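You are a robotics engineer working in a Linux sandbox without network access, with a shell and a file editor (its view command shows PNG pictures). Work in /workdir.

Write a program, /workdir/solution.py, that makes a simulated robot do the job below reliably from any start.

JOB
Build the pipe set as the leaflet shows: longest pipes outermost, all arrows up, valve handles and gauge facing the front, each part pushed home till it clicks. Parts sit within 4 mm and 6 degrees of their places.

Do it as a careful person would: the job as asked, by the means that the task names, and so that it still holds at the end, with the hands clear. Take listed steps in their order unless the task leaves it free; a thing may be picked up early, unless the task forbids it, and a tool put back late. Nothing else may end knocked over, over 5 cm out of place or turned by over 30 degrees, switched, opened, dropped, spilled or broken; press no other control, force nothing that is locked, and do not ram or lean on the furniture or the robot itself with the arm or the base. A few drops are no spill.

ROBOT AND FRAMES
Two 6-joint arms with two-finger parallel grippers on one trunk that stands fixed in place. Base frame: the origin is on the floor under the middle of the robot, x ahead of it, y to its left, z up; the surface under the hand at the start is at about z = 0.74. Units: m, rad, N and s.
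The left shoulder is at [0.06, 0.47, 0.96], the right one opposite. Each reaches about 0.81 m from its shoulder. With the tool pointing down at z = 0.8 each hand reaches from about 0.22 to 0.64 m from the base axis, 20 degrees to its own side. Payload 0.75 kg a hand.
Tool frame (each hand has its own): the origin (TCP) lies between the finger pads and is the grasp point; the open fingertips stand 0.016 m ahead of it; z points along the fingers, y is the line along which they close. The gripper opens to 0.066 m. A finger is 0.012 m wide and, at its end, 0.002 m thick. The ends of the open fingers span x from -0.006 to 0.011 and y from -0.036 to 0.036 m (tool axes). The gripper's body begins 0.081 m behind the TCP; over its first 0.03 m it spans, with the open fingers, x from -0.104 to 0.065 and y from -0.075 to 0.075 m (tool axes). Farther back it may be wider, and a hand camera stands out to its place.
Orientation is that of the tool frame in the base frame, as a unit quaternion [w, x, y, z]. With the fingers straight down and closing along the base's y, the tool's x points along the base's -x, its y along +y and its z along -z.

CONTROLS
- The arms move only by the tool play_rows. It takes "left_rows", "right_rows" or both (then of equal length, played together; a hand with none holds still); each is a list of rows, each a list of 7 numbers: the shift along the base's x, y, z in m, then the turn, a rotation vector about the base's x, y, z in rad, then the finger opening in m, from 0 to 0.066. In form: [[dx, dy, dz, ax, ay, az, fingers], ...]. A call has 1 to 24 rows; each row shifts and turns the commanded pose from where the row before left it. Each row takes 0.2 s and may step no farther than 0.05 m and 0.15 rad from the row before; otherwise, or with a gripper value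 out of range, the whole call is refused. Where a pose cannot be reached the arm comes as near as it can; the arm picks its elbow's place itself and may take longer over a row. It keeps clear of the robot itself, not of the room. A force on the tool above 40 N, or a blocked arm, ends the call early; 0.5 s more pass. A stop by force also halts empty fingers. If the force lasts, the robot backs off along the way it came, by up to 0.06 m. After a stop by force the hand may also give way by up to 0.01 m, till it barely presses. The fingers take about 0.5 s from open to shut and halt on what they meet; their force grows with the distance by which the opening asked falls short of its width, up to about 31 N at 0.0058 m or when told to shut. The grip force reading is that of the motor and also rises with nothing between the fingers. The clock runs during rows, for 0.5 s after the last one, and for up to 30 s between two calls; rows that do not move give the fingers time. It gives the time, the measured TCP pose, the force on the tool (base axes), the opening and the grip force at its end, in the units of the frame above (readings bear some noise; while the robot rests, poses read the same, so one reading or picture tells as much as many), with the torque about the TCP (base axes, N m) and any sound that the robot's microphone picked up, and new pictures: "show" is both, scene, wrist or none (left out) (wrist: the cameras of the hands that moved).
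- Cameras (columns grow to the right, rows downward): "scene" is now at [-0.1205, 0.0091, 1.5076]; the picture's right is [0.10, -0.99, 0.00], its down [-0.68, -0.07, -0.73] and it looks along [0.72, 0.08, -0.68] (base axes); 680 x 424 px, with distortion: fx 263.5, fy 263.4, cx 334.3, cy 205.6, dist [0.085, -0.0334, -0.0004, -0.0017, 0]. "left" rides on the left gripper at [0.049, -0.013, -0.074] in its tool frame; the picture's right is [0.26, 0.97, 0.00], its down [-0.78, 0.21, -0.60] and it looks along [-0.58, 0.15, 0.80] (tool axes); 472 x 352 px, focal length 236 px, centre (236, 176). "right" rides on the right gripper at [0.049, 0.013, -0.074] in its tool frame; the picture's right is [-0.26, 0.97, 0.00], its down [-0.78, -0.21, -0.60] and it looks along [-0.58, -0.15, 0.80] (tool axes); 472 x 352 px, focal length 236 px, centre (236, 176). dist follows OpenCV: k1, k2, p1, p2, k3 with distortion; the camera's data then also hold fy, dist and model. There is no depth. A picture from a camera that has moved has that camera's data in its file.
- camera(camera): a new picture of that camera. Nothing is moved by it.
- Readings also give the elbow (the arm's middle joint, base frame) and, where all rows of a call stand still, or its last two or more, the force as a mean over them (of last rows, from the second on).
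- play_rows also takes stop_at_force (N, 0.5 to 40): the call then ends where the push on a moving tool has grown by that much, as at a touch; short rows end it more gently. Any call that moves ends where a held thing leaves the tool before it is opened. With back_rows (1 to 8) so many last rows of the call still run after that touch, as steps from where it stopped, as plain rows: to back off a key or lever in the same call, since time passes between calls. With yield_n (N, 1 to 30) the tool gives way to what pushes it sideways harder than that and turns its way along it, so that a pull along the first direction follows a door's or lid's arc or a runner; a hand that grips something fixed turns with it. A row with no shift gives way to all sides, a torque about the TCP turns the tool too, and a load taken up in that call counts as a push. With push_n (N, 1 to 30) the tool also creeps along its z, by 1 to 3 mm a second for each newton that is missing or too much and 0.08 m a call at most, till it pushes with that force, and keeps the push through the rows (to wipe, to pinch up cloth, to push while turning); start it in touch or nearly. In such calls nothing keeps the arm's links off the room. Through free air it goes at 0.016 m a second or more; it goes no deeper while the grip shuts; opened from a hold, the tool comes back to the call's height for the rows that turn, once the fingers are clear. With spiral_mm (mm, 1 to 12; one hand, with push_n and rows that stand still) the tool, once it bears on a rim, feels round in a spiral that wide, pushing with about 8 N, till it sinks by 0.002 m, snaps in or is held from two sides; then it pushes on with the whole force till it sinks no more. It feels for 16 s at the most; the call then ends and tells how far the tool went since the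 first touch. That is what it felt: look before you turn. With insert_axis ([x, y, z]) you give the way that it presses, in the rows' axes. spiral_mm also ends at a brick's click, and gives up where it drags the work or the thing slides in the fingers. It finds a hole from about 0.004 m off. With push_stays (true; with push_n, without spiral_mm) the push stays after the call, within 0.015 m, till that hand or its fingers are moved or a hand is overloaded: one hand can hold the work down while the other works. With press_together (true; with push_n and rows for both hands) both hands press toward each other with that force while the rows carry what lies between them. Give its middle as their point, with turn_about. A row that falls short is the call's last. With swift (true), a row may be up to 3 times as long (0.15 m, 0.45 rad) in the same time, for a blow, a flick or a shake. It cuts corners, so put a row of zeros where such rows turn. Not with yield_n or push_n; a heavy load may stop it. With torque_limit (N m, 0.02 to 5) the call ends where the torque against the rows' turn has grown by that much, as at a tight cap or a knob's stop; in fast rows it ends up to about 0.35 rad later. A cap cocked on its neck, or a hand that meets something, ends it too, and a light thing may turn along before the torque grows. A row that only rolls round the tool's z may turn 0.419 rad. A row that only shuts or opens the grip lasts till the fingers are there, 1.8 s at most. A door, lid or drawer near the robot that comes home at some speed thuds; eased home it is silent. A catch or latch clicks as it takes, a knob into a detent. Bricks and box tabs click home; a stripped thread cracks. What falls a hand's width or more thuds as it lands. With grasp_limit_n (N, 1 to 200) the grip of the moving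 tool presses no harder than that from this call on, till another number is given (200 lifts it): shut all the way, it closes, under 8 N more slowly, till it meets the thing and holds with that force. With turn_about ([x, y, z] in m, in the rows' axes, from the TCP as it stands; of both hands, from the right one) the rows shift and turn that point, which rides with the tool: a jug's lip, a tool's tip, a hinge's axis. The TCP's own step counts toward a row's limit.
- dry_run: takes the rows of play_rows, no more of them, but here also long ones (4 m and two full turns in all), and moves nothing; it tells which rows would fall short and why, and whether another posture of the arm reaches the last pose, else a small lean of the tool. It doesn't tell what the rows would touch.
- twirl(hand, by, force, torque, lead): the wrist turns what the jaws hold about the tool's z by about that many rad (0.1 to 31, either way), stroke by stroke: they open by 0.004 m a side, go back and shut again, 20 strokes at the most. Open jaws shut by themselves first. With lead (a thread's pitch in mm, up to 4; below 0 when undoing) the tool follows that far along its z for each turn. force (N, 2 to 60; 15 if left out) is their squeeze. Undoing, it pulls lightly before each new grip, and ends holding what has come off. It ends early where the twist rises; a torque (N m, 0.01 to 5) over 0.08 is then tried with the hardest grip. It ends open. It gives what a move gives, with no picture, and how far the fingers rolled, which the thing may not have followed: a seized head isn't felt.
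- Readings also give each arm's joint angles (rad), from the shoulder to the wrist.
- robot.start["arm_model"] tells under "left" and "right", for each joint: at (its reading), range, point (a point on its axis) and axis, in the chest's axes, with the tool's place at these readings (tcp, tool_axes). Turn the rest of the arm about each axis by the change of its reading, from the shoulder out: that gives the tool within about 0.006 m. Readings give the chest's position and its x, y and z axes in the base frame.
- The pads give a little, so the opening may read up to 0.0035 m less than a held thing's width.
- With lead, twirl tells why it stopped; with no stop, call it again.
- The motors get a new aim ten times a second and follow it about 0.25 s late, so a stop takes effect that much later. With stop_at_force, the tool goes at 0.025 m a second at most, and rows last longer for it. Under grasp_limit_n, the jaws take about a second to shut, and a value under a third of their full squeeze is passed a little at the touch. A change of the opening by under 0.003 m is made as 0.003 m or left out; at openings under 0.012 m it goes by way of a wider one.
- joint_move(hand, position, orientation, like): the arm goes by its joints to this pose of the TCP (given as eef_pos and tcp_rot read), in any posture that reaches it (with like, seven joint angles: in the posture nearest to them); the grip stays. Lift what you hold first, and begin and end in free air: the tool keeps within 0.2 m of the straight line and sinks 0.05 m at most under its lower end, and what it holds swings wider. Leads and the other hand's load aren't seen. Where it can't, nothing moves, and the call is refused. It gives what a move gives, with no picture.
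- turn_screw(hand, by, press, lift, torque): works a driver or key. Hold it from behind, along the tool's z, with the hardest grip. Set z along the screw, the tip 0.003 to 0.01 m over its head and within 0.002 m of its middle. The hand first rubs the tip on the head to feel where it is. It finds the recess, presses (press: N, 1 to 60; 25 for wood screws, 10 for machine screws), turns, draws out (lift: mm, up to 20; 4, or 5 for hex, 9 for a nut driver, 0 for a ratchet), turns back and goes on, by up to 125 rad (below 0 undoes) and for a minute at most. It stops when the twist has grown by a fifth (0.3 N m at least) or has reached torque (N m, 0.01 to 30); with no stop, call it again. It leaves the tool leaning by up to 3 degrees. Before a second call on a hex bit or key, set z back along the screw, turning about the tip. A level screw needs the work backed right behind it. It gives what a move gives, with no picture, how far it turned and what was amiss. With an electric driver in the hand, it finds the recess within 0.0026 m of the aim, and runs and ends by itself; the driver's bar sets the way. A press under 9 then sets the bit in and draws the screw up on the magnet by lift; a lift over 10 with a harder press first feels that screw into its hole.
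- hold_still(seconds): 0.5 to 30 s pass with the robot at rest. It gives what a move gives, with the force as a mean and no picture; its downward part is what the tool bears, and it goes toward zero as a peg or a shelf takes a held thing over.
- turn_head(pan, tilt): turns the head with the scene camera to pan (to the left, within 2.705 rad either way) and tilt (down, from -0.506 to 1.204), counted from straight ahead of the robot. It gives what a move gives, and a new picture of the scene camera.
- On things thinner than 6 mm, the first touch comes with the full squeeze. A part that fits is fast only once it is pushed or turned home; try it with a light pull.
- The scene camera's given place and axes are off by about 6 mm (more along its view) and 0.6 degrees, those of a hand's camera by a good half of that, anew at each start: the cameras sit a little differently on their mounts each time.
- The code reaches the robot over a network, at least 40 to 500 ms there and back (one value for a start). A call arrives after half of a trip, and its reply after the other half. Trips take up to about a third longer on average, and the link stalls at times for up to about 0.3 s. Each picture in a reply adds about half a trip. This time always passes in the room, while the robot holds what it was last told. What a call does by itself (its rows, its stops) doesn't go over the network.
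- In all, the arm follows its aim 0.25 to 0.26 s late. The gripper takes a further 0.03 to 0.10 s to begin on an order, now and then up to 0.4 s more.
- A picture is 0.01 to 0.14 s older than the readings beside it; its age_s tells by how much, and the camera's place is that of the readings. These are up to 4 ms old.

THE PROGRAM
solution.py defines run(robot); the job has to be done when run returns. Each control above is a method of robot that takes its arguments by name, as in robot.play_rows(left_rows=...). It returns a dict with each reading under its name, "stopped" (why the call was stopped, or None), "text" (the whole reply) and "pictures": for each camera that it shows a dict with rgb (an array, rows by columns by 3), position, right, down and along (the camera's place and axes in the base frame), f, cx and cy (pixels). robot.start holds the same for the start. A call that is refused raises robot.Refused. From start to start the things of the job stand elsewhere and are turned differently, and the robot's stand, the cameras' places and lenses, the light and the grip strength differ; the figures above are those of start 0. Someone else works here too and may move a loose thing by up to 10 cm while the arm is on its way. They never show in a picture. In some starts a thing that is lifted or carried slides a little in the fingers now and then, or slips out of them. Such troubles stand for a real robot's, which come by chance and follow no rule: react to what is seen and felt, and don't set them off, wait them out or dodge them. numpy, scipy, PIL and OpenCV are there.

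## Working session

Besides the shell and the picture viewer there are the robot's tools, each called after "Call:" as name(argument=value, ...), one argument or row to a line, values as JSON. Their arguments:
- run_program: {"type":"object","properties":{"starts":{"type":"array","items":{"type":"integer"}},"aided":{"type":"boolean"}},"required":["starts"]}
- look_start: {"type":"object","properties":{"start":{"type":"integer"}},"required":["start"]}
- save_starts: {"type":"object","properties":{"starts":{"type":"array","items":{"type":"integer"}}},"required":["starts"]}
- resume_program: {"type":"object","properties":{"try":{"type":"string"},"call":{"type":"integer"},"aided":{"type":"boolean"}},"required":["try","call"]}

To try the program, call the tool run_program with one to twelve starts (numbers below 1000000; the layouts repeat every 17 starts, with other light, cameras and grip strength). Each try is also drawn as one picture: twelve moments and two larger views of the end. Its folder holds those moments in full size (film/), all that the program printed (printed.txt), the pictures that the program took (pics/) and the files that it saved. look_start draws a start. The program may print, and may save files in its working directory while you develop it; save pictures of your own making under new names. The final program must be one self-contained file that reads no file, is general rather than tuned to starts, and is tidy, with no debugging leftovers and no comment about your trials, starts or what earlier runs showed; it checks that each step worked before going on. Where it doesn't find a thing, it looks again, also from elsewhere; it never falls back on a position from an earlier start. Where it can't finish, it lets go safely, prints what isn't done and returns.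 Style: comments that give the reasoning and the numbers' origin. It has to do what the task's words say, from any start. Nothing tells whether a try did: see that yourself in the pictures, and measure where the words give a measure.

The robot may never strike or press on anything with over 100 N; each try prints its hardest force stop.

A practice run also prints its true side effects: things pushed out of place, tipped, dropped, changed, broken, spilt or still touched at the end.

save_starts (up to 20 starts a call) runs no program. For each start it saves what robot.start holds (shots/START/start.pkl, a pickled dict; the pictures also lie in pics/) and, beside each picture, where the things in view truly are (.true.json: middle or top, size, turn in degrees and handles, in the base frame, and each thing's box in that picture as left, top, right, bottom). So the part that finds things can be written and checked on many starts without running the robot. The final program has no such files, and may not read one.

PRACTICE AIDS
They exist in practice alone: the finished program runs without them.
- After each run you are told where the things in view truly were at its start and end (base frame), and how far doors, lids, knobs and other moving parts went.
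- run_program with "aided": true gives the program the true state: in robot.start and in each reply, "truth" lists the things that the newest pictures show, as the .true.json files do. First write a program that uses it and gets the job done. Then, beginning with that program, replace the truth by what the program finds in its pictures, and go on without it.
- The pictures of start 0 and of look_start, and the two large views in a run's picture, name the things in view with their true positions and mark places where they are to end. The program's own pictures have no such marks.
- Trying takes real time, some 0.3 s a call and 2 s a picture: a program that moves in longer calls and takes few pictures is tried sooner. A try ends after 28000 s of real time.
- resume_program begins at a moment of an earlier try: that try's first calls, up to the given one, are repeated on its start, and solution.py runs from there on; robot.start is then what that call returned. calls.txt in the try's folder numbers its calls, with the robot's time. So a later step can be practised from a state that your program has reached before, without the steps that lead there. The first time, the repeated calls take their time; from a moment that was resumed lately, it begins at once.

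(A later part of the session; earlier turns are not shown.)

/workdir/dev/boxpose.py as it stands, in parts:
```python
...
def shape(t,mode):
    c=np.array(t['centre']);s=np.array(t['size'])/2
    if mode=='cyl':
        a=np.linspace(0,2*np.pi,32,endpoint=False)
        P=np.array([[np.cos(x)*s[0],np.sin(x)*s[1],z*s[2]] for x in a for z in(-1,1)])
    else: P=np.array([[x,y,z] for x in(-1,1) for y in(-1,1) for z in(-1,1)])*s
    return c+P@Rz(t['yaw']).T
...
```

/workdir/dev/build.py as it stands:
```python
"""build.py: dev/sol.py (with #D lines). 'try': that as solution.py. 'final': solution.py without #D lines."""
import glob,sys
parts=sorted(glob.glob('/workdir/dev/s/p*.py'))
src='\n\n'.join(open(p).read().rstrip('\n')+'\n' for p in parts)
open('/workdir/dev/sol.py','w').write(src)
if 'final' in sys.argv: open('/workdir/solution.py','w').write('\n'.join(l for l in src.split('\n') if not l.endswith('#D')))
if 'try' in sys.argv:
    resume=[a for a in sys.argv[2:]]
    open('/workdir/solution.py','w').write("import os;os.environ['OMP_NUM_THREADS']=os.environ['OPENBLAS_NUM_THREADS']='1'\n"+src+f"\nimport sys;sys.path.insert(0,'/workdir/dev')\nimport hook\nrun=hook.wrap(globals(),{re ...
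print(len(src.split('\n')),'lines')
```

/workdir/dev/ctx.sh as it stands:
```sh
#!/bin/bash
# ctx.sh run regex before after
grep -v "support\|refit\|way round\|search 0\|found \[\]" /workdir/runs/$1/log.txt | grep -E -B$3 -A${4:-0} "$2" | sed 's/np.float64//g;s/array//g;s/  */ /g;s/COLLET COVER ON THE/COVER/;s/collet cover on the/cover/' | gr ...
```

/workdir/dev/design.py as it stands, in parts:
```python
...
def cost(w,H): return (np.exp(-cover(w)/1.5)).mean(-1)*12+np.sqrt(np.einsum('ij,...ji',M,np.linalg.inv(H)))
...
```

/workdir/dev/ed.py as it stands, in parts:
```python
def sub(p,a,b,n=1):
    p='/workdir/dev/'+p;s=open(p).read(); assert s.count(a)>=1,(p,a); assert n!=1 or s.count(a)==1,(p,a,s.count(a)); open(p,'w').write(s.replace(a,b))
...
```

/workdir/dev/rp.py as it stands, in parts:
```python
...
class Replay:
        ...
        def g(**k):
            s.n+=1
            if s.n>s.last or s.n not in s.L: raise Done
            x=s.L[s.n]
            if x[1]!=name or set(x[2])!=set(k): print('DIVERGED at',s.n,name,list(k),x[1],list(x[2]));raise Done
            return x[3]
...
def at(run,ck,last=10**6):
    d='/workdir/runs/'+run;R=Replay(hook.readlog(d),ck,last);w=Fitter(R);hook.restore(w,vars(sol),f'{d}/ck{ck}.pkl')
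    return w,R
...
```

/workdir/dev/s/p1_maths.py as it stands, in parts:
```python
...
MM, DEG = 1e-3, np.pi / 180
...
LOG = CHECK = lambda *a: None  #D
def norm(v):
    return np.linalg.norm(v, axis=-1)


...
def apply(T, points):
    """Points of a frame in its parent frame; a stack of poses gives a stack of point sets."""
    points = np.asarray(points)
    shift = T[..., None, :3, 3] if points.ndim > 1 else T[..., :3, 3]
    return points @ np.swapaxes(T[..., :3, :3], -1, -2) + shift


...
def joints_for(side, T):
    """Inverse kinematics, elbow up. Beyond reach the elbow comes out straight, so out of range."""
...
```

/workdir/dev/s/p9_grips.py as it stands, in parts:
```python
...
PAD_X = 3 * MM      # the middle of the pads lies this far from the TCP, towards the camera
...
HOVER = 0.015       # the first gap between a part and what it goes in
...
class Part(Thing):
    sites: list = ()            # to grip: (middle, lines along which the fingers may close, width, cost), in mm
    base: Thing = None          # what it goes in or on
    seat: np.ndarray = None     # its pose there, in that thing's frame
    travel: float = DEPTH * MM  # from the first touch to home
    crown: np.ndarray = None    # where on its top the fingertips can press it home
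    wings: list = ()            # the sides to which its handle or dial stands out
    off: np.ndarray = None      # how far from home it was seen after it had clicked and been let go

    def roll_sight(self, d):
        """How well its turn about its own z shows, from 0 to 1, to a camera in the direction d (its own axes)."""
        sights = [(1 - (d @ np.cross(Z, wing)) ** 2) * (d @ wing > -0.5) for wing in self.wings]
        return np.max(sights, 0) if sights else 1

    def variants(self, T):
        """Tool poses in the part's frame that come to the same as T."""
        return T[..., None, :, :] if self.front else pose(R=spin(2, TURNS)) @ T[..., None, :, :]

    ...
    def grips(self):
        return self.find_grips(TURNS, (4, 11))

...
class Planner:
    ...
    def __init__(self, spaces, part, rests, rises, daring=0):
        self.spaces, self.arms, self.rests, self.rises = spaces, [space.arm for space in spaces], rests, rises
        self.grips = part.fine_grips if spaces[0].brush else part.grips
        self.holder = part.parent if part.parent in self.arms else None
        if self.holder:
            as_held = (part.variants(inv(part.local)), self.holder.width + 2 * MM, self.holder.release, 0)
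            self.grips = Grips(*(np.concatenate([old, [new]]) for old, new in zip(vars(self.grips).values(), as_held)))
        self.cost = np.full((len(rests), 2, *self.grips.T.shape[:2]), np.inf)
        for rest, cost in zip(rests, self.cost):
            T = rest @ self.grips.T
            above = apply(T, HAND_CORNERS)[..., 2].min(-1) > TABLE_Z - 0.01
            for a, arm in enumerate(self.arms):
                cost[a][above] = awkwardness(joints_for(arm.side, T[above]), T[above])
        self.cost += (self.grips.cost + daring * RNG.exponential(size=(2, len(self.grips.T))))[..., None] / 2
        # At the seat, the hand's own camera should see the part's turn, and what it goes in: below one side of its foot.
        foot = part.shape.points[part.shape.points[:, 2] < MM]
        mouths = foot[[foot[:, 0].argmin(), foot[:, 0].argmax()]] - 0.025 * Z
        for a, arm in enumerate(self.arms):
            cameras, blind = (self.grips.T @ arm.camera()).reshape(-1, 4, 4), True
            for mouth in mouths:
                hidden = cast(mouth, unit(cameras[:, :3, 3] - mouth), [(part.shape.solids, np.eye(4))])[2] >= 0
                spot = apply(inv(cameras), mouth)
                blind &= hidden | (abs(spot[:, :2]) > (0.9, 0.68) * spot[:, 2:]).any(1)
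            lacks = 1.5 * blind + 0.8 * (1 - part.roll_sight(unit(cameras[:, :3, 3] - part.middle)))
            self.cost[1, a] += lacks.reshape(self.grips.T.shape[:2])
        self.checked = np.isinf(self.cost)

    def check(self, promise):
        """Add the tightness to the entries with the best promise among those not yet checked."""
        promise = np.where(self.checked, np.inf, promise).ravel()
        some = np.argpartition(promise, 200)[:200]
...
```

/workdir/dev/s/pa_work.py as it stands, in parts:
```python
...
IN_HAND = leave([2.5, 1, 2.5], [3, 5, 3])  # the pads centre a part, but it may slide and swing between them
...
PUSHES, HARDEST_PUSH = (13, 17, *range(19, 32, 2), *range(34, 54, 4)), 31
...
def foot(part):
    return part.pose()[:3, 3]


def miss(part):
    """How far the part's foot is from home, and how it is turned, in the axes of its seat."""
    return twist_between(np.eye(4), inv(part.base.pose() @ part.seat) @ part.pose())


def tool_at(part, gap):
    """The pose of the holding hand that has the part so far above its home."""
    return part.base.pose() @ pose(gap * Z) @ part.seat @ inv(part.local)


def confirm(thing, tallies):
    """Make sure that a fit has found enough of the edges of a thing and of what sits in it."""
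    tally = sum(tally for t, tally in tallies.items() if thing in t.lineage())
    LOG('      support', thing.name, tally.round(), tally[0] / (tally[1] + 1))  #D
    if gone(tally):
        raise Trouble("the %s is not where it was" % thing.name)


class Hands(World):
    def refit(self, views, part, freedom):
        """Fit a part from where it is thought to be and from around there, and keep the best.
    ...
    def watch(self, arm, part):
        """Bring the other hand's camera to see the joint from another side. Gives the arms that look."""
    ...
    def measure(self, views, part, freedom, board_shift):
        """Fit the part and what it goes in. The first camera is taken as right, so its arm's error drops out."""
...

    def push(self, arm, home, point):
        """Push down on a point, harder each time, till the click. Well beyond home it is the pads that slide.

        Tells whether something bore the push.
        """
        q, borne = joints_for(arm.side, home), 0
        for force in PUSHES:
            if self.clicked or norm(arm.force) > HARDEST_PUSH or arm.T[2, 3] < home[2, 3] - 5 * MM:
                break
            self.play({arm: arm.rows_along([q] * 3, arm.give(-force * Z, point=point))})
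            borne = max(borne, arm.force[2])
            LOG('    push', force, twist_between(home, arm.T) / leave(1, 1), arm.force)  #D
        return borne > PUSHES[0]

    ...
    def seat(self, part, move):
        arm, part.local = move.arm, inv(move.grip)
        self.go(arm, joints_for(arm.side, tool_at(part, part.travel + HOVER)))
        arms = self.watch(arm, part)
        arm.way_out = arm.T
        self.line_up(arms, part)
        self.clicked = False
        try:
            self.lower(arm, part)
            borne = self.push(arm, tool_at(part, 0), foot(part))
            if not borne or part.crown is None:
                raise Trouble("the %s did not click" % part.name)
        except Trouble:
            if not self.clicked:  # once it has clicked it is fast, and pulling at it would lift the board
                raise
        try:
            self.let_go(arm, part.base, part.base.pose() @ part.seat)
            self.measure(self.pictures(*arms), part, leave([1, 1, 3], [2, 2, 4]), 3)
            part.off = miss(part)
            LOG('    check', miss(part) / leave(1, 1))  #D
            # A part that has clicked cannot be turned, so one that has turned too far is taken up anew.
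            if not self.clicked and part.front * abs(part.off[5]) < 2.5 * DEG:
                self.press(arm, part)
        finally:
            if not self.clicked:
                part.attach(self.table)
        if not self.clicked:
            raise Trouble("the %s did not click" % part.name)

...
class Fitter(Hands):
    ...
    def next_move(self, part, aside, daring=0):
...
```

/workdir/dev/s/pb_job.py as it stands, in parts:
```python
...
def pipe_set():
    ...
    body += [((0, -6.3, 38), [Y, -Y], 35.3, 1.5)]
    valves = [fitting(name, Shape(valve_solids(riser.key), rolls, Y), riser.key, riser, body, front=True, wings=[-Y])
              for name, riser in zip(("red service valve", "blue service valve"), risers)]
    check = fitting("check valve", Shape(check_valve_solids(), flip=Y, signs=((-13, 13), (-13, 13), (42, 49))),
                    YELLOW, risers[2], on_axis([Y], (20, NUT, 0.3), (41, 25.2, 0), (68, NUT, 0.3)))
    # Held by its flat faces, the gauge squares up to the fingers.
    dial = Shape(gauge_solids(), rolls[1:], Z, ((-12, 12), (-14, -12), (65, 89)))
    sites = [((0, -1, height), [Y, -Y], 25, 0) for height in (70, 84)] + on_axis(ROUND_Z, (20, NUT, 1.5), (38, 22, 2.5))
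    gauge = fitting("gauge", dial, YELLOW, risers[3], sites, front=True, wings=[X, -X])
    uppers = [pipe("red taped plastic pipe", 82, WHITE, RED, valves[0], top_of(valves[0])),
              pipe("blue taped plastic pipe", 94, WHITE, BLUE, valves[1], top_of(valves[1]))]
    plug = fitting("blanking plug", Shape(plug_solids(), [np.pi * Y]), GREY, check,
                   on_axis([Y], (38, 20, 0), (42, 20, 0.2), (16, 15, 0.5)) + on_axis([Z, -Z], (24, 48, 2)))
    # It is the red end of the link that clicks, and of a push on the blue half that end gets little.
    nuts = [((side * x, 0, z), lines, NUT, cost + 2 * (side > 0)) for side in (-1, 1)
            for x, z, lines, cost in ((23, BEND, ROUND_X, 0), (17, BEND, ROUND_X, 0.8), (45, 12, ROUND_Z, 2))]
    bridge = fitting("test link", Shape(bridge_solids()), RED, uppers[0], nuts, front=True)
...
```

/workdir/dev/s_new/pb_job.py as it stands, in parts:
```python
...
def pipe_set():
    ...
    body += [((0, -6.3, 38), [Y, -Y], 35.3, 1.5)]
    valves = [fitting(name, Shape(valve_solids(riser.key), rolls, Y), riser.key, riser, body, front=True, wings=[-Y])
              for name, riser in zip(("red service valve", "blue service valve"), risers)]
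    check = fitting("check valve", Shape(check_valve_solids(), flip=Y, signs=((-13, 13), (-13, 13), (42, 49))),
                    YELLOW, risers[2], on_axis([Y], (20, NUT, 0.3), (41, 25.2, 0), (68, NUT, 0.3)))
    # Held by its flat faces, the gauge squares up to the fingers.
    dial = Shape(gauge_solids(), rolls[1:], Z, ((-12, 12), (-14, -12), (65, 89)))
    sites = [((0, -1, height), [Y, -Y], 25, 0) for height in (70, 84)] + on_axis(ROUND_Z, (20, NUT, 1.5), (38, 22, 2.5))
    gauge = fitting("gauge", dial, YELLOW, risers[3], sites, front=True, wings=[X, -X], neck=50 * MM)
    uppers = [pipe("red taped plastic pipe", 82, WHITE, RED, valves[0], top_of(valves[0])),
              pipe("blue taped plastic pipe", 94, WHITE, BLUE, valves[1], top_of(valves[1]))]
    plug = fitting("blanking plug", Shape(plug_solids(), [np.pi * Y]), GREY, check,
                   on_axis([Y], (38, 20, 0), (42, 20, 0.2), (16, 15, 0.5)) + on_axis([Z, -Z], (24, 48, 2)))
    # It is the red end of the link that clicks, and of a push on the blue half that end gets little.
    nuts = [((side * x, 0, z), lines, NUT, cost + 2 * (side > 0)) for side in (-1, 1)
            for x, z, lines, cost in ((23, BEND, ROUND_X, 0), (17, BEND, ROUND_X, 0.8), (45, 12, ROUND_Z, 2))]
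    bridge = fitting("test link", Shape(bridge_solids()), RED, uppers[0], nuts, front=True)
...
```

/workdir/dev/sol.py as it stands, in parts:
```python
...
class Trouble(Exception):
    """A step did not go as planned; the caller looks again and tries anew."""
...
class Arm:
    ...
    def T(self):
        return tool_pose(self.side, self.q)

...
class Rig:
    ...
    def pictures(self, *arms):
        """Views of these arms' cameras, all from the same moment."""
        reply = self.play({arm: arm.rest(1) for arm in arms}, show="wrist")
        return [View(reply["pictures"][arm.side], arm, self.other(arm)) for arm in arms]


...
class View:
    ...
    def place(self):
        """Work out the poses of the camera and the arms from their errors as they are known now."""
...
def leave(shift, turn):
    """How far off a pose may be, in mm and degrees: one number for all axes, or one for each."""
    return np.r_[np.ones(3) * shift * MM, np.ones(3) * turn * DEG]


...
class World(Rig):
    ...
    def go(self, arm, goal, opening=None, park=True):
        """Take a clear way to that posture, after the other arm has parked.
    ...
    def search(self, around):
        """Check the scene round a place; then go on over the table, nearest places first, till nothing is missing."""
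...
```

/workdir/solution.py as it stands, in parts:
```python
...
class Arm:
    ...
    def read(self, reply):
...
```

```bash
cd /workdir/dev; grep -c "caught on the rim" /workdir/runs/0{26,27,28,29,30}_*/log.txt | grep -v ":0"; for r in $(grep -l "caught on the rim" /workdir/runs/0{27,28,29}_*/log.txt | head -5); do echo == $r; W=170 ./ctx.sh $(basename $(dirname $r)) "caught on the rim" 9 0 | head -11; done; sed -n 1,110p s/p8_world.py
```

```text
/workdir/runs/026_start102/log.txt:1
/workdir/runs/027_start122/log.txt:1
/workdir/runs/027_start124/log.txt:4
/workdir/runs/027_start127/log.txt:7
/workdir/runs/027_start129/log.txt:1
/workdir/runs/027_start132/log.txt:1
/workdir/runs/028_start145/log.txt:2
/workdir/runs/028_start149/log.txt:1
/workdir/runs/029_start156/log.txt:2
/workdir/runs/029_start166/log.txt:1
/workdir/runs/030_start175/log.txt:1
== /workdir/runs/027_start122/log.txt
 454 1174s miss [ -1.3 1.5 102.5 1.9 0.5 -0.1]
 455 1176s down 86 [-0.4 -0.4 85.5 0.1 0.1 0.1] [-1.2 -0.4 3.1]
 456 1178s heard thud
 456 1178s down 74 [-1.9 1.9 81.9 0.9 0.2 0.2] [-3. 0.4 9.4]
 457 1183s wiggled [-2. 2.8 81.9 0.5 0. -0.2] [-6.5 -9. 6. ]
 458 1185s down 74 [-2. 3.2 81.8 1.5 0.1 0. ] [0.8 3.7 8.5]
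 459 1190s wiggled [-2.2 3.2 81.8 0.4 0.1 -0.6] [-3.9 -6.1 4.8]
 460 1192s down 74 [-2.4 3.4 81.7 1.3 0.3 -0.1] [2.9 5.4 7.3]
 460 1192s TROUBLE the cover long plastic pipe caught on the rim
== /workdir/runs/027_start124/log.txt
 385 942s miss [-1.7 1.3 35.1 0.1 0.5 0.2]
 387 945s miss [-2.2 2.4 36.5 0.6 0.5 -0. ]
 388 947s down 18 [-3.5 2.6 27.8 1.2 0.5 0.3] [ 6.9 12.2 4.4]
 389 953s wiggled [-6.2 2.1 29. 0.4 0.8 0. ] [ -9.8 -19.4 0.3]
 390 954s down 18 [-4.6 1.1 27.8 1. 1. 0.4] [11.3 20.9 -1.8]
 391 960s wiggled [-6.4 3. 28.5 0.4 0.8 0. ] [ -9.9 -18.7 -0.6]
 392 962s down 18 [-4.1 1.5 27.9 1. 1.1 0.2] [ 8.3 17.2 -2.8]
 392 962s TROUBLE the check valve caught on the rim
--
 412 1012s miss [-1.6 2.3 36. 0.9 0.1 -0. ]
 414 1015s miss [-2. 2. 35.3 0.4 0.5 0.1]
== /workdir/runs/027_start127/log.txt
 206 544s miss [-2.3 -0.6 28.5 -0.2 0.3 0.3]
 208 547s miss [ 0.7 -0.6 31.8 -0.1 -0.4 0.1]
 209 549s down 18 [ 4.2 1.3 28.7 0.8 -0.9 -0.5] [ 3.3 -4.2 5.9]
 210 554s wiggled [ 0.2 -0.1 28.6 0.3 -0.6 -0.2] [ 10.8 -19.2 -4.1]
 211 556s down 18 [ 3. 1.3 28.6 0.5 -0.8 -0.3] [-8.6 15.2 6.4]
 212 561s wiggled [ 0.1 0.3 28.9 0.2 -0.5 -0.3] [ 7.8 -14.8 -2.9]
 213 563s down 18 [ 3.1 1.8 28.7 0.8 -0.7 -0.3] [-9.2 16.3 5.3]
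 213 563s TROUBLE the long plastic pipe caught on the rim
--
 524 1282s miss [-0.9 1.9 33.3 0.5 0.2 0.1]
 526 1284s miss [-0.2 2.9 35.2 0.3 0.1 0. ]
== /workdir/runs/027_start129/log.txt
 76 217s miss [-1.4 0.8 28.5 0.1 0.3 -0.2]
 78 220s miss [ 0.8 -0.4 29.7 -0.1 -0. -0. ]
 79 223s down 18 [ 5.8 2.5 28.7 0.8 -1.4 0. ] [ 6.9 -8.3 7.9]
 80 228s wiggled [-1.1 3. 28.7 0.1 -0.6 0. ] [ 13.9 -16.3 -2. ]
 81 230s down 18 [ 1.1 4. 28.5 0.7 -0.9 0.2] [-4.1 6.1 6.3]
 82 235s wiggled [-1. 1.7 28.4 0. -0.5 -0. ] [ 12.7 -17.5 -2.2]
 83 237s down 18 [ 2.6 3.5 28.4 0.5 -1.1 0.2] [-10.9 14.3 4.1]
 83 237s TROUBLE the blue taped copper pipe caught on the rim
== /workdir/runs/027_start132/log.txt
 166 465s miss [-1.4 -1.1 33.2 -0.1 0.5 0.1]
 168 468s miss [ 0.1 0.7 29.4 0.6 -0.3 0.2]
 169 470s down 18 [-5.7 2.5 26.3 0.3 1. 0.2] [4.1 4.1 7.6]
 170 475s wiggled [-5.1 3.2 25.8 0.2 0.3 -0.2] [ -8.6 -10.7 2.4]
 171 477s down 18 [-5.2 3.1 25.9 0.1 0.9 -0.2] [11.9 10.1 0.7]
 172 482s wiggled [-5.4 1.7 25.9 0.1 0.5 -0.2] [-7.3 -7.8 2.3]
 173 484s down 18 [-5.9 1.1 25.9 -0.1 1. -0.2] [12.7 9.9 0.5]
 173 484s TROUBLE the long copper pipe caught on the rim
# ----------------------------------------------------------------------------------------------
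# The scene, and moving and looking about in it.
# ----------------------------------------------------------------------------------------------

# Poses of the left tool (x, y, z, azimuth, pitch) that show all of its half of the table and
# exercise every joint for the calibration; the right arm mirrors them, half a round later.
SURVEY = [(0.45, 0.21, 1.03, 0, 20), (0.40, 0.12, 1.02, -50, -10), (0.33, 0.09, 0.99, -20, -15),
          (0.38, 0.05, 1.03, 30, -15), (0.30, 0.12, 0.95, -15, 15), (0.34, 0.26, 1.02, -10, -15),
          (0.29, 0.30, 0.95, 20, 15), (0.29, 0.48, 0.95, -35, 15), (0.30, 0.51, 1.03, -100, -15),
          (0.41, 0.47, 1.03, -100, -15), (0.40, 0.44, 1.02, -60, -15), (0.41, 0.31, 1.02, 20, -15)]
PARKING = [(0.33, 0.37, 1.04, -25, 15), (0.3, 0.45, 1.09, 0, 25), (0.3, 0.46, 1.2, 0, 50)]
PATCHES = np.mgrid[0.33:0.6:0.25, -0.45:0.5:0.225].reshape(2, -1).T  # one picture of a search shows about that much
RESTING = leave([3, 3, 0], [0, 0, 1])


def gone(tally, share=0.3):
    """Whether too few of a thing's edges were found. Even white before a white wall shows 0.4 of them."""
    found, due = tally
    return due > 40 and found < share * due


def posture(arm, x, y, z, azimuth, pitch):
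    mirror = 1 if arm.side == "left" else -1
    return joints_for(arm.side, pose((x, mirror * y, z), tool_axes(mirror * azimuth * DEG, pitch * DEG)))


class World(Rig):
    def __init__(self, robot, things):
        super().__init__(robot)
        self.things, self.table = things, Thing("table", None, local=pose(Z * TABLE_Z))
        self.strange, self.edge = np.zeros((0, 3)), PLATFORM_X
        self.focus = np.array([0.42, 0, TABLE_Z])  # where the work goes on, and so where to look after a trouble

    @property
    def scene(self):
        return [t for t in self.things if all(a.local is not None for a in t.lineage())]

    def stand_straight(self, thing):
        """A loose thing that stands on the bare table cannot lean or sink in, whatever a fit says. Tells whether it is one."""
        T = thing.local
        held_up = any((abs(apply(inv(t.local), T[:3, 3])) < t.shape.points.max(0))[:2].all() for t in self.scene if t.flat)
        if held_up or abs(T[2, 2]) < 0.93 or apply(T, thing.shape.points)[:, 2].min() > 8 * MM:
            return False
        T = moved(T, np.r_[0, 0, 0, turn_between(T[:3, 2], np.sign(T[2, 2]) * Z)], apply(T, thing.middle))
        thing.local = pose(-Z * apply(T, thing.shape.points)[:, 2].min()) @ T
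        return True

    def freedom(self, thing, shift, turn):
        """How far a fit may move a loose thing."""
        if thing.flat:
            return RESTING
        return leave([shift, shift, 0.6], [0.2, 0.2, turn]) if self.stand_straight(thing) else leave(shift, turn)

    def space(self, arm, without=(), others=None, brush=0):
        """What the arm has to keep clear of, with the other arm as it stands or in the given postures."""
        other = self.other(arm)
        points = [apply(t.pose(), t.shape.points) for t in self.scene if t is not arm.held and t not in without]
        points += [arm_skin(other.side, q, other.width) for q in ([other.q] if others is None else others)]
        return Space(arm, np.vstack([self.strange, *points]), self.table.local, self.edge, brush)

    def go(self, arm, goal, opening=None, park=True):
        """Take a clear way to that posture, after the other arm has parked.

        Empty fingers go to the opening at once or, with none given, open wide at the end, out of the camera's way.
        """
        if arm.adrift:
            self.jump(arm, arm.q)
            LOG('    resync', arm.side, (arm.aim - arm.reading - lag(arm.side, arm.q)) * 1e3)  #D
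        if park:
            self.park(self.other(arm), goal)
        load = None
        if arm.held:
            points = apply(arm.held.local, arm.held.shape.points)
            load = points[thinned(points, 8 * MM)]
        elif opening is not None:
            arm.opening = float(opening)
        self.follow({arm: self.space(arm).route(goal, max(arm.width, arm.opening), load)})
        if not arm.held and opening is None and arm.opening < WIDE:
            self.set_opening(arm, WIDE)

    def park(self, arm, others_goal=None):
        """Go to the first parking place that leaves the other arm room, now and at its goal."""
        other, places = self.other(arm), np.array([posture(arm, *place) for place in PARKING])
        space = self.space(arm, others=[other.q] + [others_goal] * (others_goal is not None))
        q = places[space.room(places, WIDE, enough=0.06).argmax()]
        if norm(arm.q - q) > 0.1:
            self.go(arm, q, park=False)

    def viewpoint(self, arm, points, distance, liking, others=None):
        """A posture from which the arm's camera sees the points, and the share that it sees.

        liking(directions to the camera) rates the sides to look from, from 0 to 1.
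        """
        n, middle, camera = 3000, points.mean(0), arm.camera()
        R = tool_axes(RNG.uniform(-np.pi, np.pi, n), RNG.uniform(-0.5, 1.6, n)) @ spin(2, RNG.normal(0, 0.35, n))
        # The picture is clear in its middle, between the fingers, and on the side away from them.
        rays = unit(np.c_[RNG.normal(0, 0.1, n), RNG.uniform(-0.4, 0, n), np.ones(n)])
        reach = distance * RNG.uniform(1, 1.9, n)
        T = pose(middle - (R @ apply(camera, rays * reach[:, None])[..., None])[..., 0], R)
        Q, eyes = joints_for(arm.side, T), apply(T, camera[:3, 3])
        worth = (liking(unit(eyes - middle)) * distance / reach * (leeway(Q) > 0.05)
                 * np.exp(-0.5 * norm((Q - arm.q) * JOINT_LEVERS)))
        order = np.argsort(-worth)[:np.clip(np.count_nonzero(worth), 1, 300)]
        order = order[(self.space(arm, others=others).room(Q[order], WIDE, enough=0.02) > 0.015) & (worth[order] > 0)][:25]
        if not len(order):
            return None, 0
        other, things = self.other(arm), [(t.shape.solids, t.pose()) for t in self.scene]

        def share(k):
            """A point counts as seen if it is a little within or behind a thing, but not behind a hand."""
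```

```bash
cd /workdir/dev; cat > /tmp/e1.py <<'EOF'
from ed import sub
sub('s/p9_grips.py','''    wings: list = ()            # the sides to which its handle or dial stands out
''','''    wings: list = ()            # the sides to which its handle or dial stands out
    neck: float = -np.inf       # held below this height, it may roll between the pads on its way home
    tries: tuple = ()           # the arm and its posture at each attempt to put it in
''')
sub('s/p9_grips.py','''            self.cost[1, a] += lacks.reshape(self.grips.T.shape[:2])
''','''            self.cost[1, a] += lacks.reshape(self.grips.T.shape[:2])
        # The joints' friction and the cameras' view go with the posture, so one that has failed may well fail again.
        for arm, q in part.tries:
            apart = norm(joints_for(arm.side, rests[1] @ self.grips.T) - q)
            self.cost[1, self.arms.index(arm)] += 1.5 * np.exp(-(apart / 0.7) ** 2)
''')
sub('s/pb_job.py','''front=True, wings=[X, -X])''','''front=True, wings=[X, -X], neck=50 * MM)''')
sub('s/pa_work.py','''    def push(self, arm, home, point):
''','''    def check_roll(self, arms, part):
        """Look at a part that is nearly home, while it can still be drawn off again."""
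        views = self.pictures(*arms)
        self.measure(views, part, IN_HAND, 1.5)
        confirm(part, self.refit(views, part, IN_HAND))
        LOG('    roll', miss(part) / leave(1, 1))  #D
        if abs(miss(part)[5]) > 3.5 * DEG:
            raise Trouble("the %s has rolled in the fingers" % part.name)

    def push(self, arm, home, point, forces=PUSHES):
''')
sub('s/pa_work.py','''        for force in PUSHES:
''','''        for force in forces:
''')
sub('s/pa_work.py','''        self.go(arm, joints_for(arm.side, tool_at(part, part.travel + HOVER)))
        arms = self.watch(arm, part)
''','''        part.tries += ((arm, joints_for(arm.side, tool_at(part, 0))),)
        # Pads that slide on a round neck may roll it, so the hard pushes are left to the fingertips unless that fails.
        gently = apply(move.grip, PAD_X * X)[2] < part.neck and len(part.tries) < 4
        self.go(arm, joints_for(arm.side, tool_at(part, part.travel + HOVER)))
        arms = self.watch(arm, part)
''')
sub('s/pa_work.py','''            borne = self.push(arm, tool_at(part, 0), foot(part))
            if not borne or part.crown is None:
                raise Trouble("the %s did not click" % part.name)
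''','''            if gently:
                self.check_roll(arms, part)
                self.push(arm, tool_at(part, 0), foot(part), PUSHES[:1])
            elif not self.push(arm, tool_at(part, 0), foot(part)) or part.crown is None:
                raise Trouble("the %s did not click" % part.name)
''')
EOF
PYTHONPATH=.:$PYTHONPATH python3 /tmp/e1.py; python3 build.py; python3 - <<'EOF'
import glob,collections
c=collections.Counter()
for f in glob.glob('/workdir/runs/02[89]_*/log.txt')+glob.glob('/workdir/runs/03[03]_*/log.txt'):
    n=0
    for l in open(f):
        if 'wiggled' in l: n+=1
        elif n and ('TROUBLE' in l or ' down 0' in l): c[n,'TROUBLE' in l]+=1;n=0
print(c)
EOF
cat > /tmp/g.py <<'EOF'
import sys,re,time
from rp import *
from multiprocessing import Pool
def one(a):
    run,pat,k=a;out=[run+' '+pat]
    l=[l for l in open(f'/workdir/runs/{run}/log.txt') if re.search('s '+pat+' +seat',l)][0]
    cks=sorted(int(f[2:-4]) for f in os.listdir('/workdir/runs/'+run) if f.startswith('ck'))
    ck=max(c for c in cks if c<=int(l.split()[0]));w,R=at(run,ck);g=w.parts[k]
    for i in range(4):
        t=time.time();m=w.next_move(g,False,.4*i);T=m.place@m.grip;q=joints_for(m.arm.side,T)
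        out.append('   %s %s %.2f pitch %d q %s %.1fs'%(m.kind,m.arm.side,m.cost,np.degrees(np.arctan2(-T[2,0],-T[2,2])),q.round(1),time.time()-t))
        if m.kind=='seat': g.tries+=((m.arm,q),)
    return '\n'.join(out)
with Pool(2) as p: print(*p.map(one,[('033_start224','BLUE TAPED PLASTIC PIPE',13),('033_start230','GAUGE',11),('033_start230','COLLET COVER ON THE LONG PLASTIC PIPE',7),('033_start224','BLUE SERVICE VALVE',9)]),sep='\n')
EOF
OMP_NUM_THREADS=1 PYTHONPATH=.:$PYTHONPATH timeout 300 python3 /tmp/g.py
```

```text
2631 lines
Counter({(1, False): 145, (2, True): 7, (2, False): 4})
033_start224 BLUE TAPED PLASTIC PIPE
   seat left 0.46 pitch 32 q [-0.8  0.8  0.8 -0.1  1.   0.3] 1.0s
   seat left 1.34 pitch 32 q [-0.9  0.8  0.8  0.3  1.  -0.5] 0.9s
   seat left 2.48 pitch 32 q [-0.8  0.8  0.8 -0.1  1.   0.3] 0.9s
   seat left 3.28 pitch 32 q [-0.9  0.8  0.8  0.3  1.  -0.5] 0.9s
033_start230 GAUGE
   seat left 2.08 pitch -60 q [-0.7  0.9  0.9 -0.9  0.5 -2.1] 1.0s
   seat left 3.59 pitch -60 q [-0.7  0.9  0.9 -0.9  0.5 -2.1] 0.3s
   seat left 5.24 pitch -60 q [-0.7  0.9  0.9 -0.9  0.5 -2.1] 0.3s
   seat left 6.84 pitch -60 q [-0.7  0.9  0.9 -0.9  0.5 -2.1] 0.3s
033_start230 COLLET COVER ON THE LONG PLASTIC PIPE
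   seat right 0.83 pitch 43 q [ 0.6  0.9  1.1  0.7  0.6 -1. ] 0.2s
   seat right 2.27 pitch 43 q [ 0.5  1.   0.9  0.8  0.9 -1.3] 0.2s
   seat right 5.02 pitch 43 q [ 0.6  0.9  1.1  0.7  0.6 -1. ] 0.2s
   seat right 5.37 pitch 43 q [ 0.5  1.   0.9  0.8  0.9 -1.3] 0.2s
033_start224 BLUE SERVICE VALVE
   seat right 2.42 pitch 44 q [ 0.6  0.9  0.8  0.8  1.3 -1.3] 2.3s
   seat right 3.94 pitch 44 q [ 0.6  0.9  0.8  0.8  1.3 -1.3] 0.8s
   seat right 5.47 pitch 44 q [ 0.6  0.9  0.8  0.8  1.3 -1.3] 0.8s
   take_over left 4.61 pitch 48 q [-0.7  0.5  1.9 -1.5  1.1  1.3] 0.8s
```

```bash
cd /workdir/dev; python3 build.py final; wc -l /workdir/solution.py; grep -n "#D\|LOG\|CHECK\|truth\|open(" /workdir/solution.py | head -20; python3 -m py_compile /workdir/solution.py && echo compiled; python3 -m pyflakes /workdir/solution.py 2>&1 | head; diff final_031.py /workdir/solution.py
```

```text
2631 lines
2594 /workdir/solution.py
compiled
python3.13: No module named pyflakes
1713a1714,1715
>     neck: float = -np.inf       # held below this height, it may roll between the pads on its way home
>     tries: tuple = ()           # the arm and its posture at each attempt to put it in
1863a1866,1869
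>         # The joints' friction and the cameras' view go with the posture, so one that has failed may well fail again.
>         for arm, q in part.tries:
>             apart = norm(joints_for(arm.side, rests[1] @ self.grips.T) - q)
>             self.cost[1, self.arms.index(arm)] += 1.5 * np.exp(-(apart / 0.7) ** 2)
2159c2165,2173
<     def push(self, arm, home, point):
---
>     def check_roll(self, arms, part):
>         """Look at a part that is nearly home, while it can still be drawn off again."""
>         views = self.pictures(*arms)
>         self.measure(views, part, IN_HAND, 1.5)
>         confirm(part, self.refit(views, part, IN_HAND))
>         if abs(miss(part)[5]) > 3.5 * DEG:
>             raise Trouble("the %s has rolled in the fingers" % part.name)
> 
>     def push(self, arm, home, point, forces=PUSHES):
2165c2179
<         for force in PUSHES:
---
>         for force in forces:
2192a2207,2209
>         part.tries += ((arm, joints_for(arm.side, tool_at(part, 0))),)
>         # Pads that slide on a round neck may roll it, so the hard pushes are left to the fingertips unless that fails.
>         gently = apply(move.grip, PAD_X * X)[2] < part.neck and len(part.tries) < 4
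2200,2201c2217,2220
<             borne = self.push(arm, tool_at(part, 0), foot(part))
<             if not borne or part.crown is None:
---
>             if gently:
>                 self.check_roll(arms, part)
>                 self.push(arm, tool_at(part, 0), foot(part), PUSHES[:1])
>             elif not self.push(arm, tool_at(part, 0), foot(part)) or part.crown is None:
2548c2567
<     gauge = fitting("gauge", dial, YELLOW, risers[3], sites, front=True, wings=[X, -X])
---
>     gauge = fitting("gauge", dial, YELLOW, risers[3], sites, front=True, wings=[X, -X], neck=50 * MM)
```

```bash
cd /workdir; sed -n 2095,2290p solution.py; python3 - <<'E'
import ast,builtins,symtable
src=open('/workdir/solution.py').read()
t=symtable.symtable(src,'s','exec')
g={s.get_name() for s in t.get_symbols() if s.is_assigned() or s.is_imported() or s.is_namespace()}
def walk(t):
    for s in t.get_symbols():
        if s.is_global() and s.is_referenced() and s.get_name() not in g and not hasattr(builtins,s.get_name()):
            print('undefined',s.get_name(),t.get_name())
    for c in t.get_children(): walk(c)
walk(t)
print('ok')
E
```

```text
        arm.way_out = arm.T
        self.straight(arm, pose(0.01 * Z) @ goal)
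        # The joints are soft, so a touch shows as the hand staying above its aim.
        for depth in np.arange(4, 24, 4) * MM:
            self.straight(arm, pose(-depth * Z) @ goal, speed=0.004)
            if arm.T[2, 3] > goal[2, 3] - depth + 2 * MM:
                return self.let_go(arm, self.table, move.place)
        raise Trouble("the %s did not touch the table" % part.name)

    def watch(self, arm, part):
        """Bring the other hand's camera to see the joint from another side. Gives the arms that look."""
        other, T = self.other(arm), part.pose()
        points = apply(T, np.vstack([part.shape.points[::len(part.shape.points) // 12],
                                     *(8 * MM * ring(1, 1) + z * Z for z in (0, -HOVER, -HOVER - 0.015))]))
        own = unit(apply(arm.T, arm.camera()[:3, 3]) - part.centre())
        # A hard push aims 3 cm beyond home, and the robot refuses an aim that is in the other arm.
        descent = joints_for(arm.side, pose(-np.linspace(0, part.travel + HOVER + 0.03, 4)[:, None] * Z) @ arm.T)

        def liking(d):
            across = 1.05 - (unit(d * [1, 1, 0]) @ unit(own * [1, 1, 0])) ** 2
            roll = np.clip(part.roll_sight(own @ T[:3, :3]) + part.roll_sight(d @ T[:3, :3]), 0.03, 0.6)
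            return across * roll * np.exp(-((d[:, 2] - 0.3) / 0.45) ** 2) * (1.6 - part.front * d @ T[:3, 1])

        q, seen = self.viewpoint(other, points, 0.13, liking, descent)
        if seen < 0.3:
            return [arm]
        self.go(other, q, park=False)
        return [arm, other]

    def measure(self, views, part, freedom, board_shift):
        """Fit the part and what it goes in. The first camera is taken as right, so its arm's error drops out."""
        board = part.base.lineage()[-2]
        free = {part: freedom, part.base: leave(0.4, 0.5), board: leave([1, 1, 0.7], [0.1, 0.1, 0.25]) * board_shift}
        tallies = fit(views, free, self.scene, 10, slack=dict(zip(views, (0, leave(2.5, 0.4)))))
        confirm(board, tallies)
        return tallies

    def line_up(self, arms, part):
        """From hovering over the seat, come down to a small gap, in line with it."""
        views = self.pictures(*arms)
        self.refit(views[:1], part, IN_HAND)
        self.measure(views, part, IN_HAND, 3)
        confirm(part, self.refit(views, part, IN_HAND))
        turn_right_way(views, part, self.scene)
        if norm(miss(part)[3:]) > 25 * DEG:
            raise Trouble("the %s is held another way than planned" % part.name)
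        for _ in range(4):
            # Coming down to the gap leaves the joints' friction as it will be on the way in.
            self.straight(arms[0], tool_at(part, part.travel + 0.012), tool_at(part, part.travel + NEAR), speed=0.005)
            self.measure(self.pictures(*arms), part, IN_HAND, 1.5)
            if norm(miss(part)[:2]) < 1.1 * MM and norm(miss(part)[3:]) < 1.5 * DEG:
                break

    def lower(self, arm, part):
        """Go down by stages. A socket's rim is met at once and a cover's lip 12 mm later, so check after each."""
        def down_to(gap):
            self.play({arm: arm.rows_along(paced(arm.side, arm.line(tool_at(part, gap)), 0.005))})
            return miss(part)[2]

        circles = spin(2, np.arange(24) * 50 * DEG)[..., 0] * np.linspace(1, 4, 24)[:, None] - 4 * Z
        for aim, needed in part.travel - np.array([(9, 4), (22, 15 if part.travel > DEPTH * MM else 10)]) * MM:
            wiggles = 0
            while down_to(aim) > needed:
                if wiggles == 2:
                    raise Trouble("the %s caught on the rim" % part.name)
                # Widening circles with a light touch let it slip in.
                self.play({arm: arm.rows_along(joints_for(arm.side, pose(circles * MM) @ tool_at(part, miss(part)[2])))})
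                wiggles += 1
        down_to(0)

    def check_roll(self, arms, part):
        """Look at a part that is nearly home, while it can still be drawn off again."""
        views = self.pictures(*arms)
        self.measure(views, part, IN_HAND, 1.5)
        confirm(part, self.refit(views, part, IN_HAND))
        if abs(miss(part)[5]) > 3.5 * DEG:
            raise Trouble("the %s has rolled in the fingers" % part.name)

    def push(self, arm, home, point, forces=PUSHES):
        """Push down on a point, harder each time, till the click. Well beyond home it is the pads that slide.

        Tells whether something bore the push.
        """
        q, borne = joints_for(arm.side, home), 0
        for force in forces:
            if self.clicked or norm(arm.force) > HARDEST_PUSH or arm.T[2, 3] < home[2, 3] - 5 * MM:
                break
            self.play({arm: arm.rows_along([q] * 3, arm.give(-force * Z, point=point))})
            borne = max(borne, arm.force[2])
        return borne > PUSHES[0]

    def press(self, arm, part):
        """Push a part home with the fingertips on its top, which takes more than the pads' friction does."""
        crown, n = apply(part.pose(), part.crown), 1500
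        R = tool_axes(RNG.uniform(-np.pi, np.pi, n), RNG.uniform(0, 1.2, n))
        T = pose(crown - R @ FINGERTIP, R)
        Q = joints_for(arm.side, T)
        costs = awkwardness(Q, T) + norm((Q - arm.q) * JOINT_LEVERS)
        some, fingers = np.argsort(costs)[:200], np.full(200, PRESSING_OPENING)
        costs = costs[some] + tightness(self.space(arm, [part], []), T[some], fingers, fingers, np.full(200, 2 * HOVER))
        if np.isfinite(costs.min()):
            touch = T[some[costs.argmin()]]
            self.go(arm, joints_for(arm.side, pose(2 * HOVER * Z) @ touch), arm.opening)
            self.set_opening(arm, PRESSING_OPENING)
            arm.way_out = arm.T
            self.straight(arm, pose(NEAR * Z) @ touch, speed=0.01)
            self.push(arm, touch, crown)
            self.back_off(arm)
            self.set_opening(arm, arm.release)

    def seat(self, part, move):
        arm, part.local = move.arm, inv(move.grip)
        part.tries += ((arm, joints_for(arm.side, tool_at(part, 0))),)
        # Pads that slide on a round neck may roll it, so the hard pushes are left to the fingertips unless that fails.
        gently = apply(move.grip, PAD_X * X)[2] < part.neck and len(part.tries) < 4
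        self.go(arm, joints_for(arm.side, tool_at(part, part.travel + HOVER)))
        arms = self.watch(arm, part)
        arm.way_out = arm.T
        self.line_up(arms, part)
        self.clicked = False
        try:
            self.lower(arm, part)
            if gently:
                self.check_roll(arms, part)
                self.push(arm, tool_at(part, 0), foot(part), PUSHES[:1])
            elif not self.push(arm, tool_at(part, 0), foot(part)) or part.crown is None:
                raise Trouble("the %s did not click" % part.name)
        except Trouble:
            if not self.clicked:  # once it has clicked it is fast, and pulling at it would lift the board
                raise
        try:
            self.let_go(arm, part.base, part.base.pose() @ part.seat)
            self.measure(self.pictures(*arms), part, leave([1, 1, 3], [2, 2, 4]), 3)
            part.off = miss(part)
            # A part that has clicked cannot be turned, so one that has turned too far is taken up anew.
            if not self.clicked and part.front * abs(part.off[5]) < 2.5 * DEG:
                self.press(arm, part)
        finally:
            if not self.clicked:
                part.attach(self.table)
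        if not self.clicked:
            raise Trouble("the %s did not click" % part.name)

    def recover(self):
        """Find out what the hands still hold, and get them out of tight spots."""
        for arm in self.arms:
            if arm.has_lost:
                part, arm.held, self.focus = arm.held, None, arm.held.centre()
                part.parent, part.local = self.table, None
        for arm in self.arms:
            if not arm.held and arm.opening <= PRESSING_OPENING:
                self.set_opening(arm, max(arm.release, arm.width + 0.012))
            if arm.way_out is not None:
                self.back_off(arm)


# ----------------------------------------------------------------------------------------------
# Deciding what to do next.
# ----------------------------------------------------------------------------------------------

HARD = 2.8             # a pick that costs more has little room for the hand, or is at the end of the arm's reach
COVER_LEAN = 46 * DEG  # fingers that are more level cannot take a cover from the table
SOCKET_REACH = 0.67    # about as far from a shoulder as such fingers get
SLIDE = leave([200, 200, 0], [0, 0, 25])


class Fitter(Hands):
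    def __init__(self, robot):
        self.board, holders, self.parts = pipe_set()
        super().__init__(robot, [self.board, *holders, *self.parts])
        self.unsure = False  # whether the scene has to be looked at again before going on
        self.cleared = []    # the pairs of a part and a neighbour that has been moved for its sake
        self.board_steps = 0

    @property
    def loose(self):
        return [part for part in self.parts if part.parent is self.table and part.local is not None]

    @contextmanager
    def supposing(self, places):
        """For the time being, have things in other places: {thing: (parent, pose there)}."""
        before = {thing: (thing.parent, thing.local) for thing in places}
        try:
            for thing, place in places.items():
                thing.parent, thing.local = place
            yield
        finally:
            for thing, place in before.items():
                thing.parent, thing.local = place

    def free_spots(self, part):
        """Places on the near side of the table with room for a part and a hand, well spread."""
        points = np.vstack([self.strange, *(apply(t.pose(), t.shape.points[::3]) for t in self.scene if t is not part)])
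        grid = np.mgrid[0.27:0.48:0.02, -0.45:0.45:0.02].reshape(2, -1).T
        # The table's edge gets a wider berth than things do, as a part may roll.
        gap = np.minimum(tree_of(points[:, :2]).query(grid)[0], grid[:, 0] - self.edge - 0.025)
ok
```

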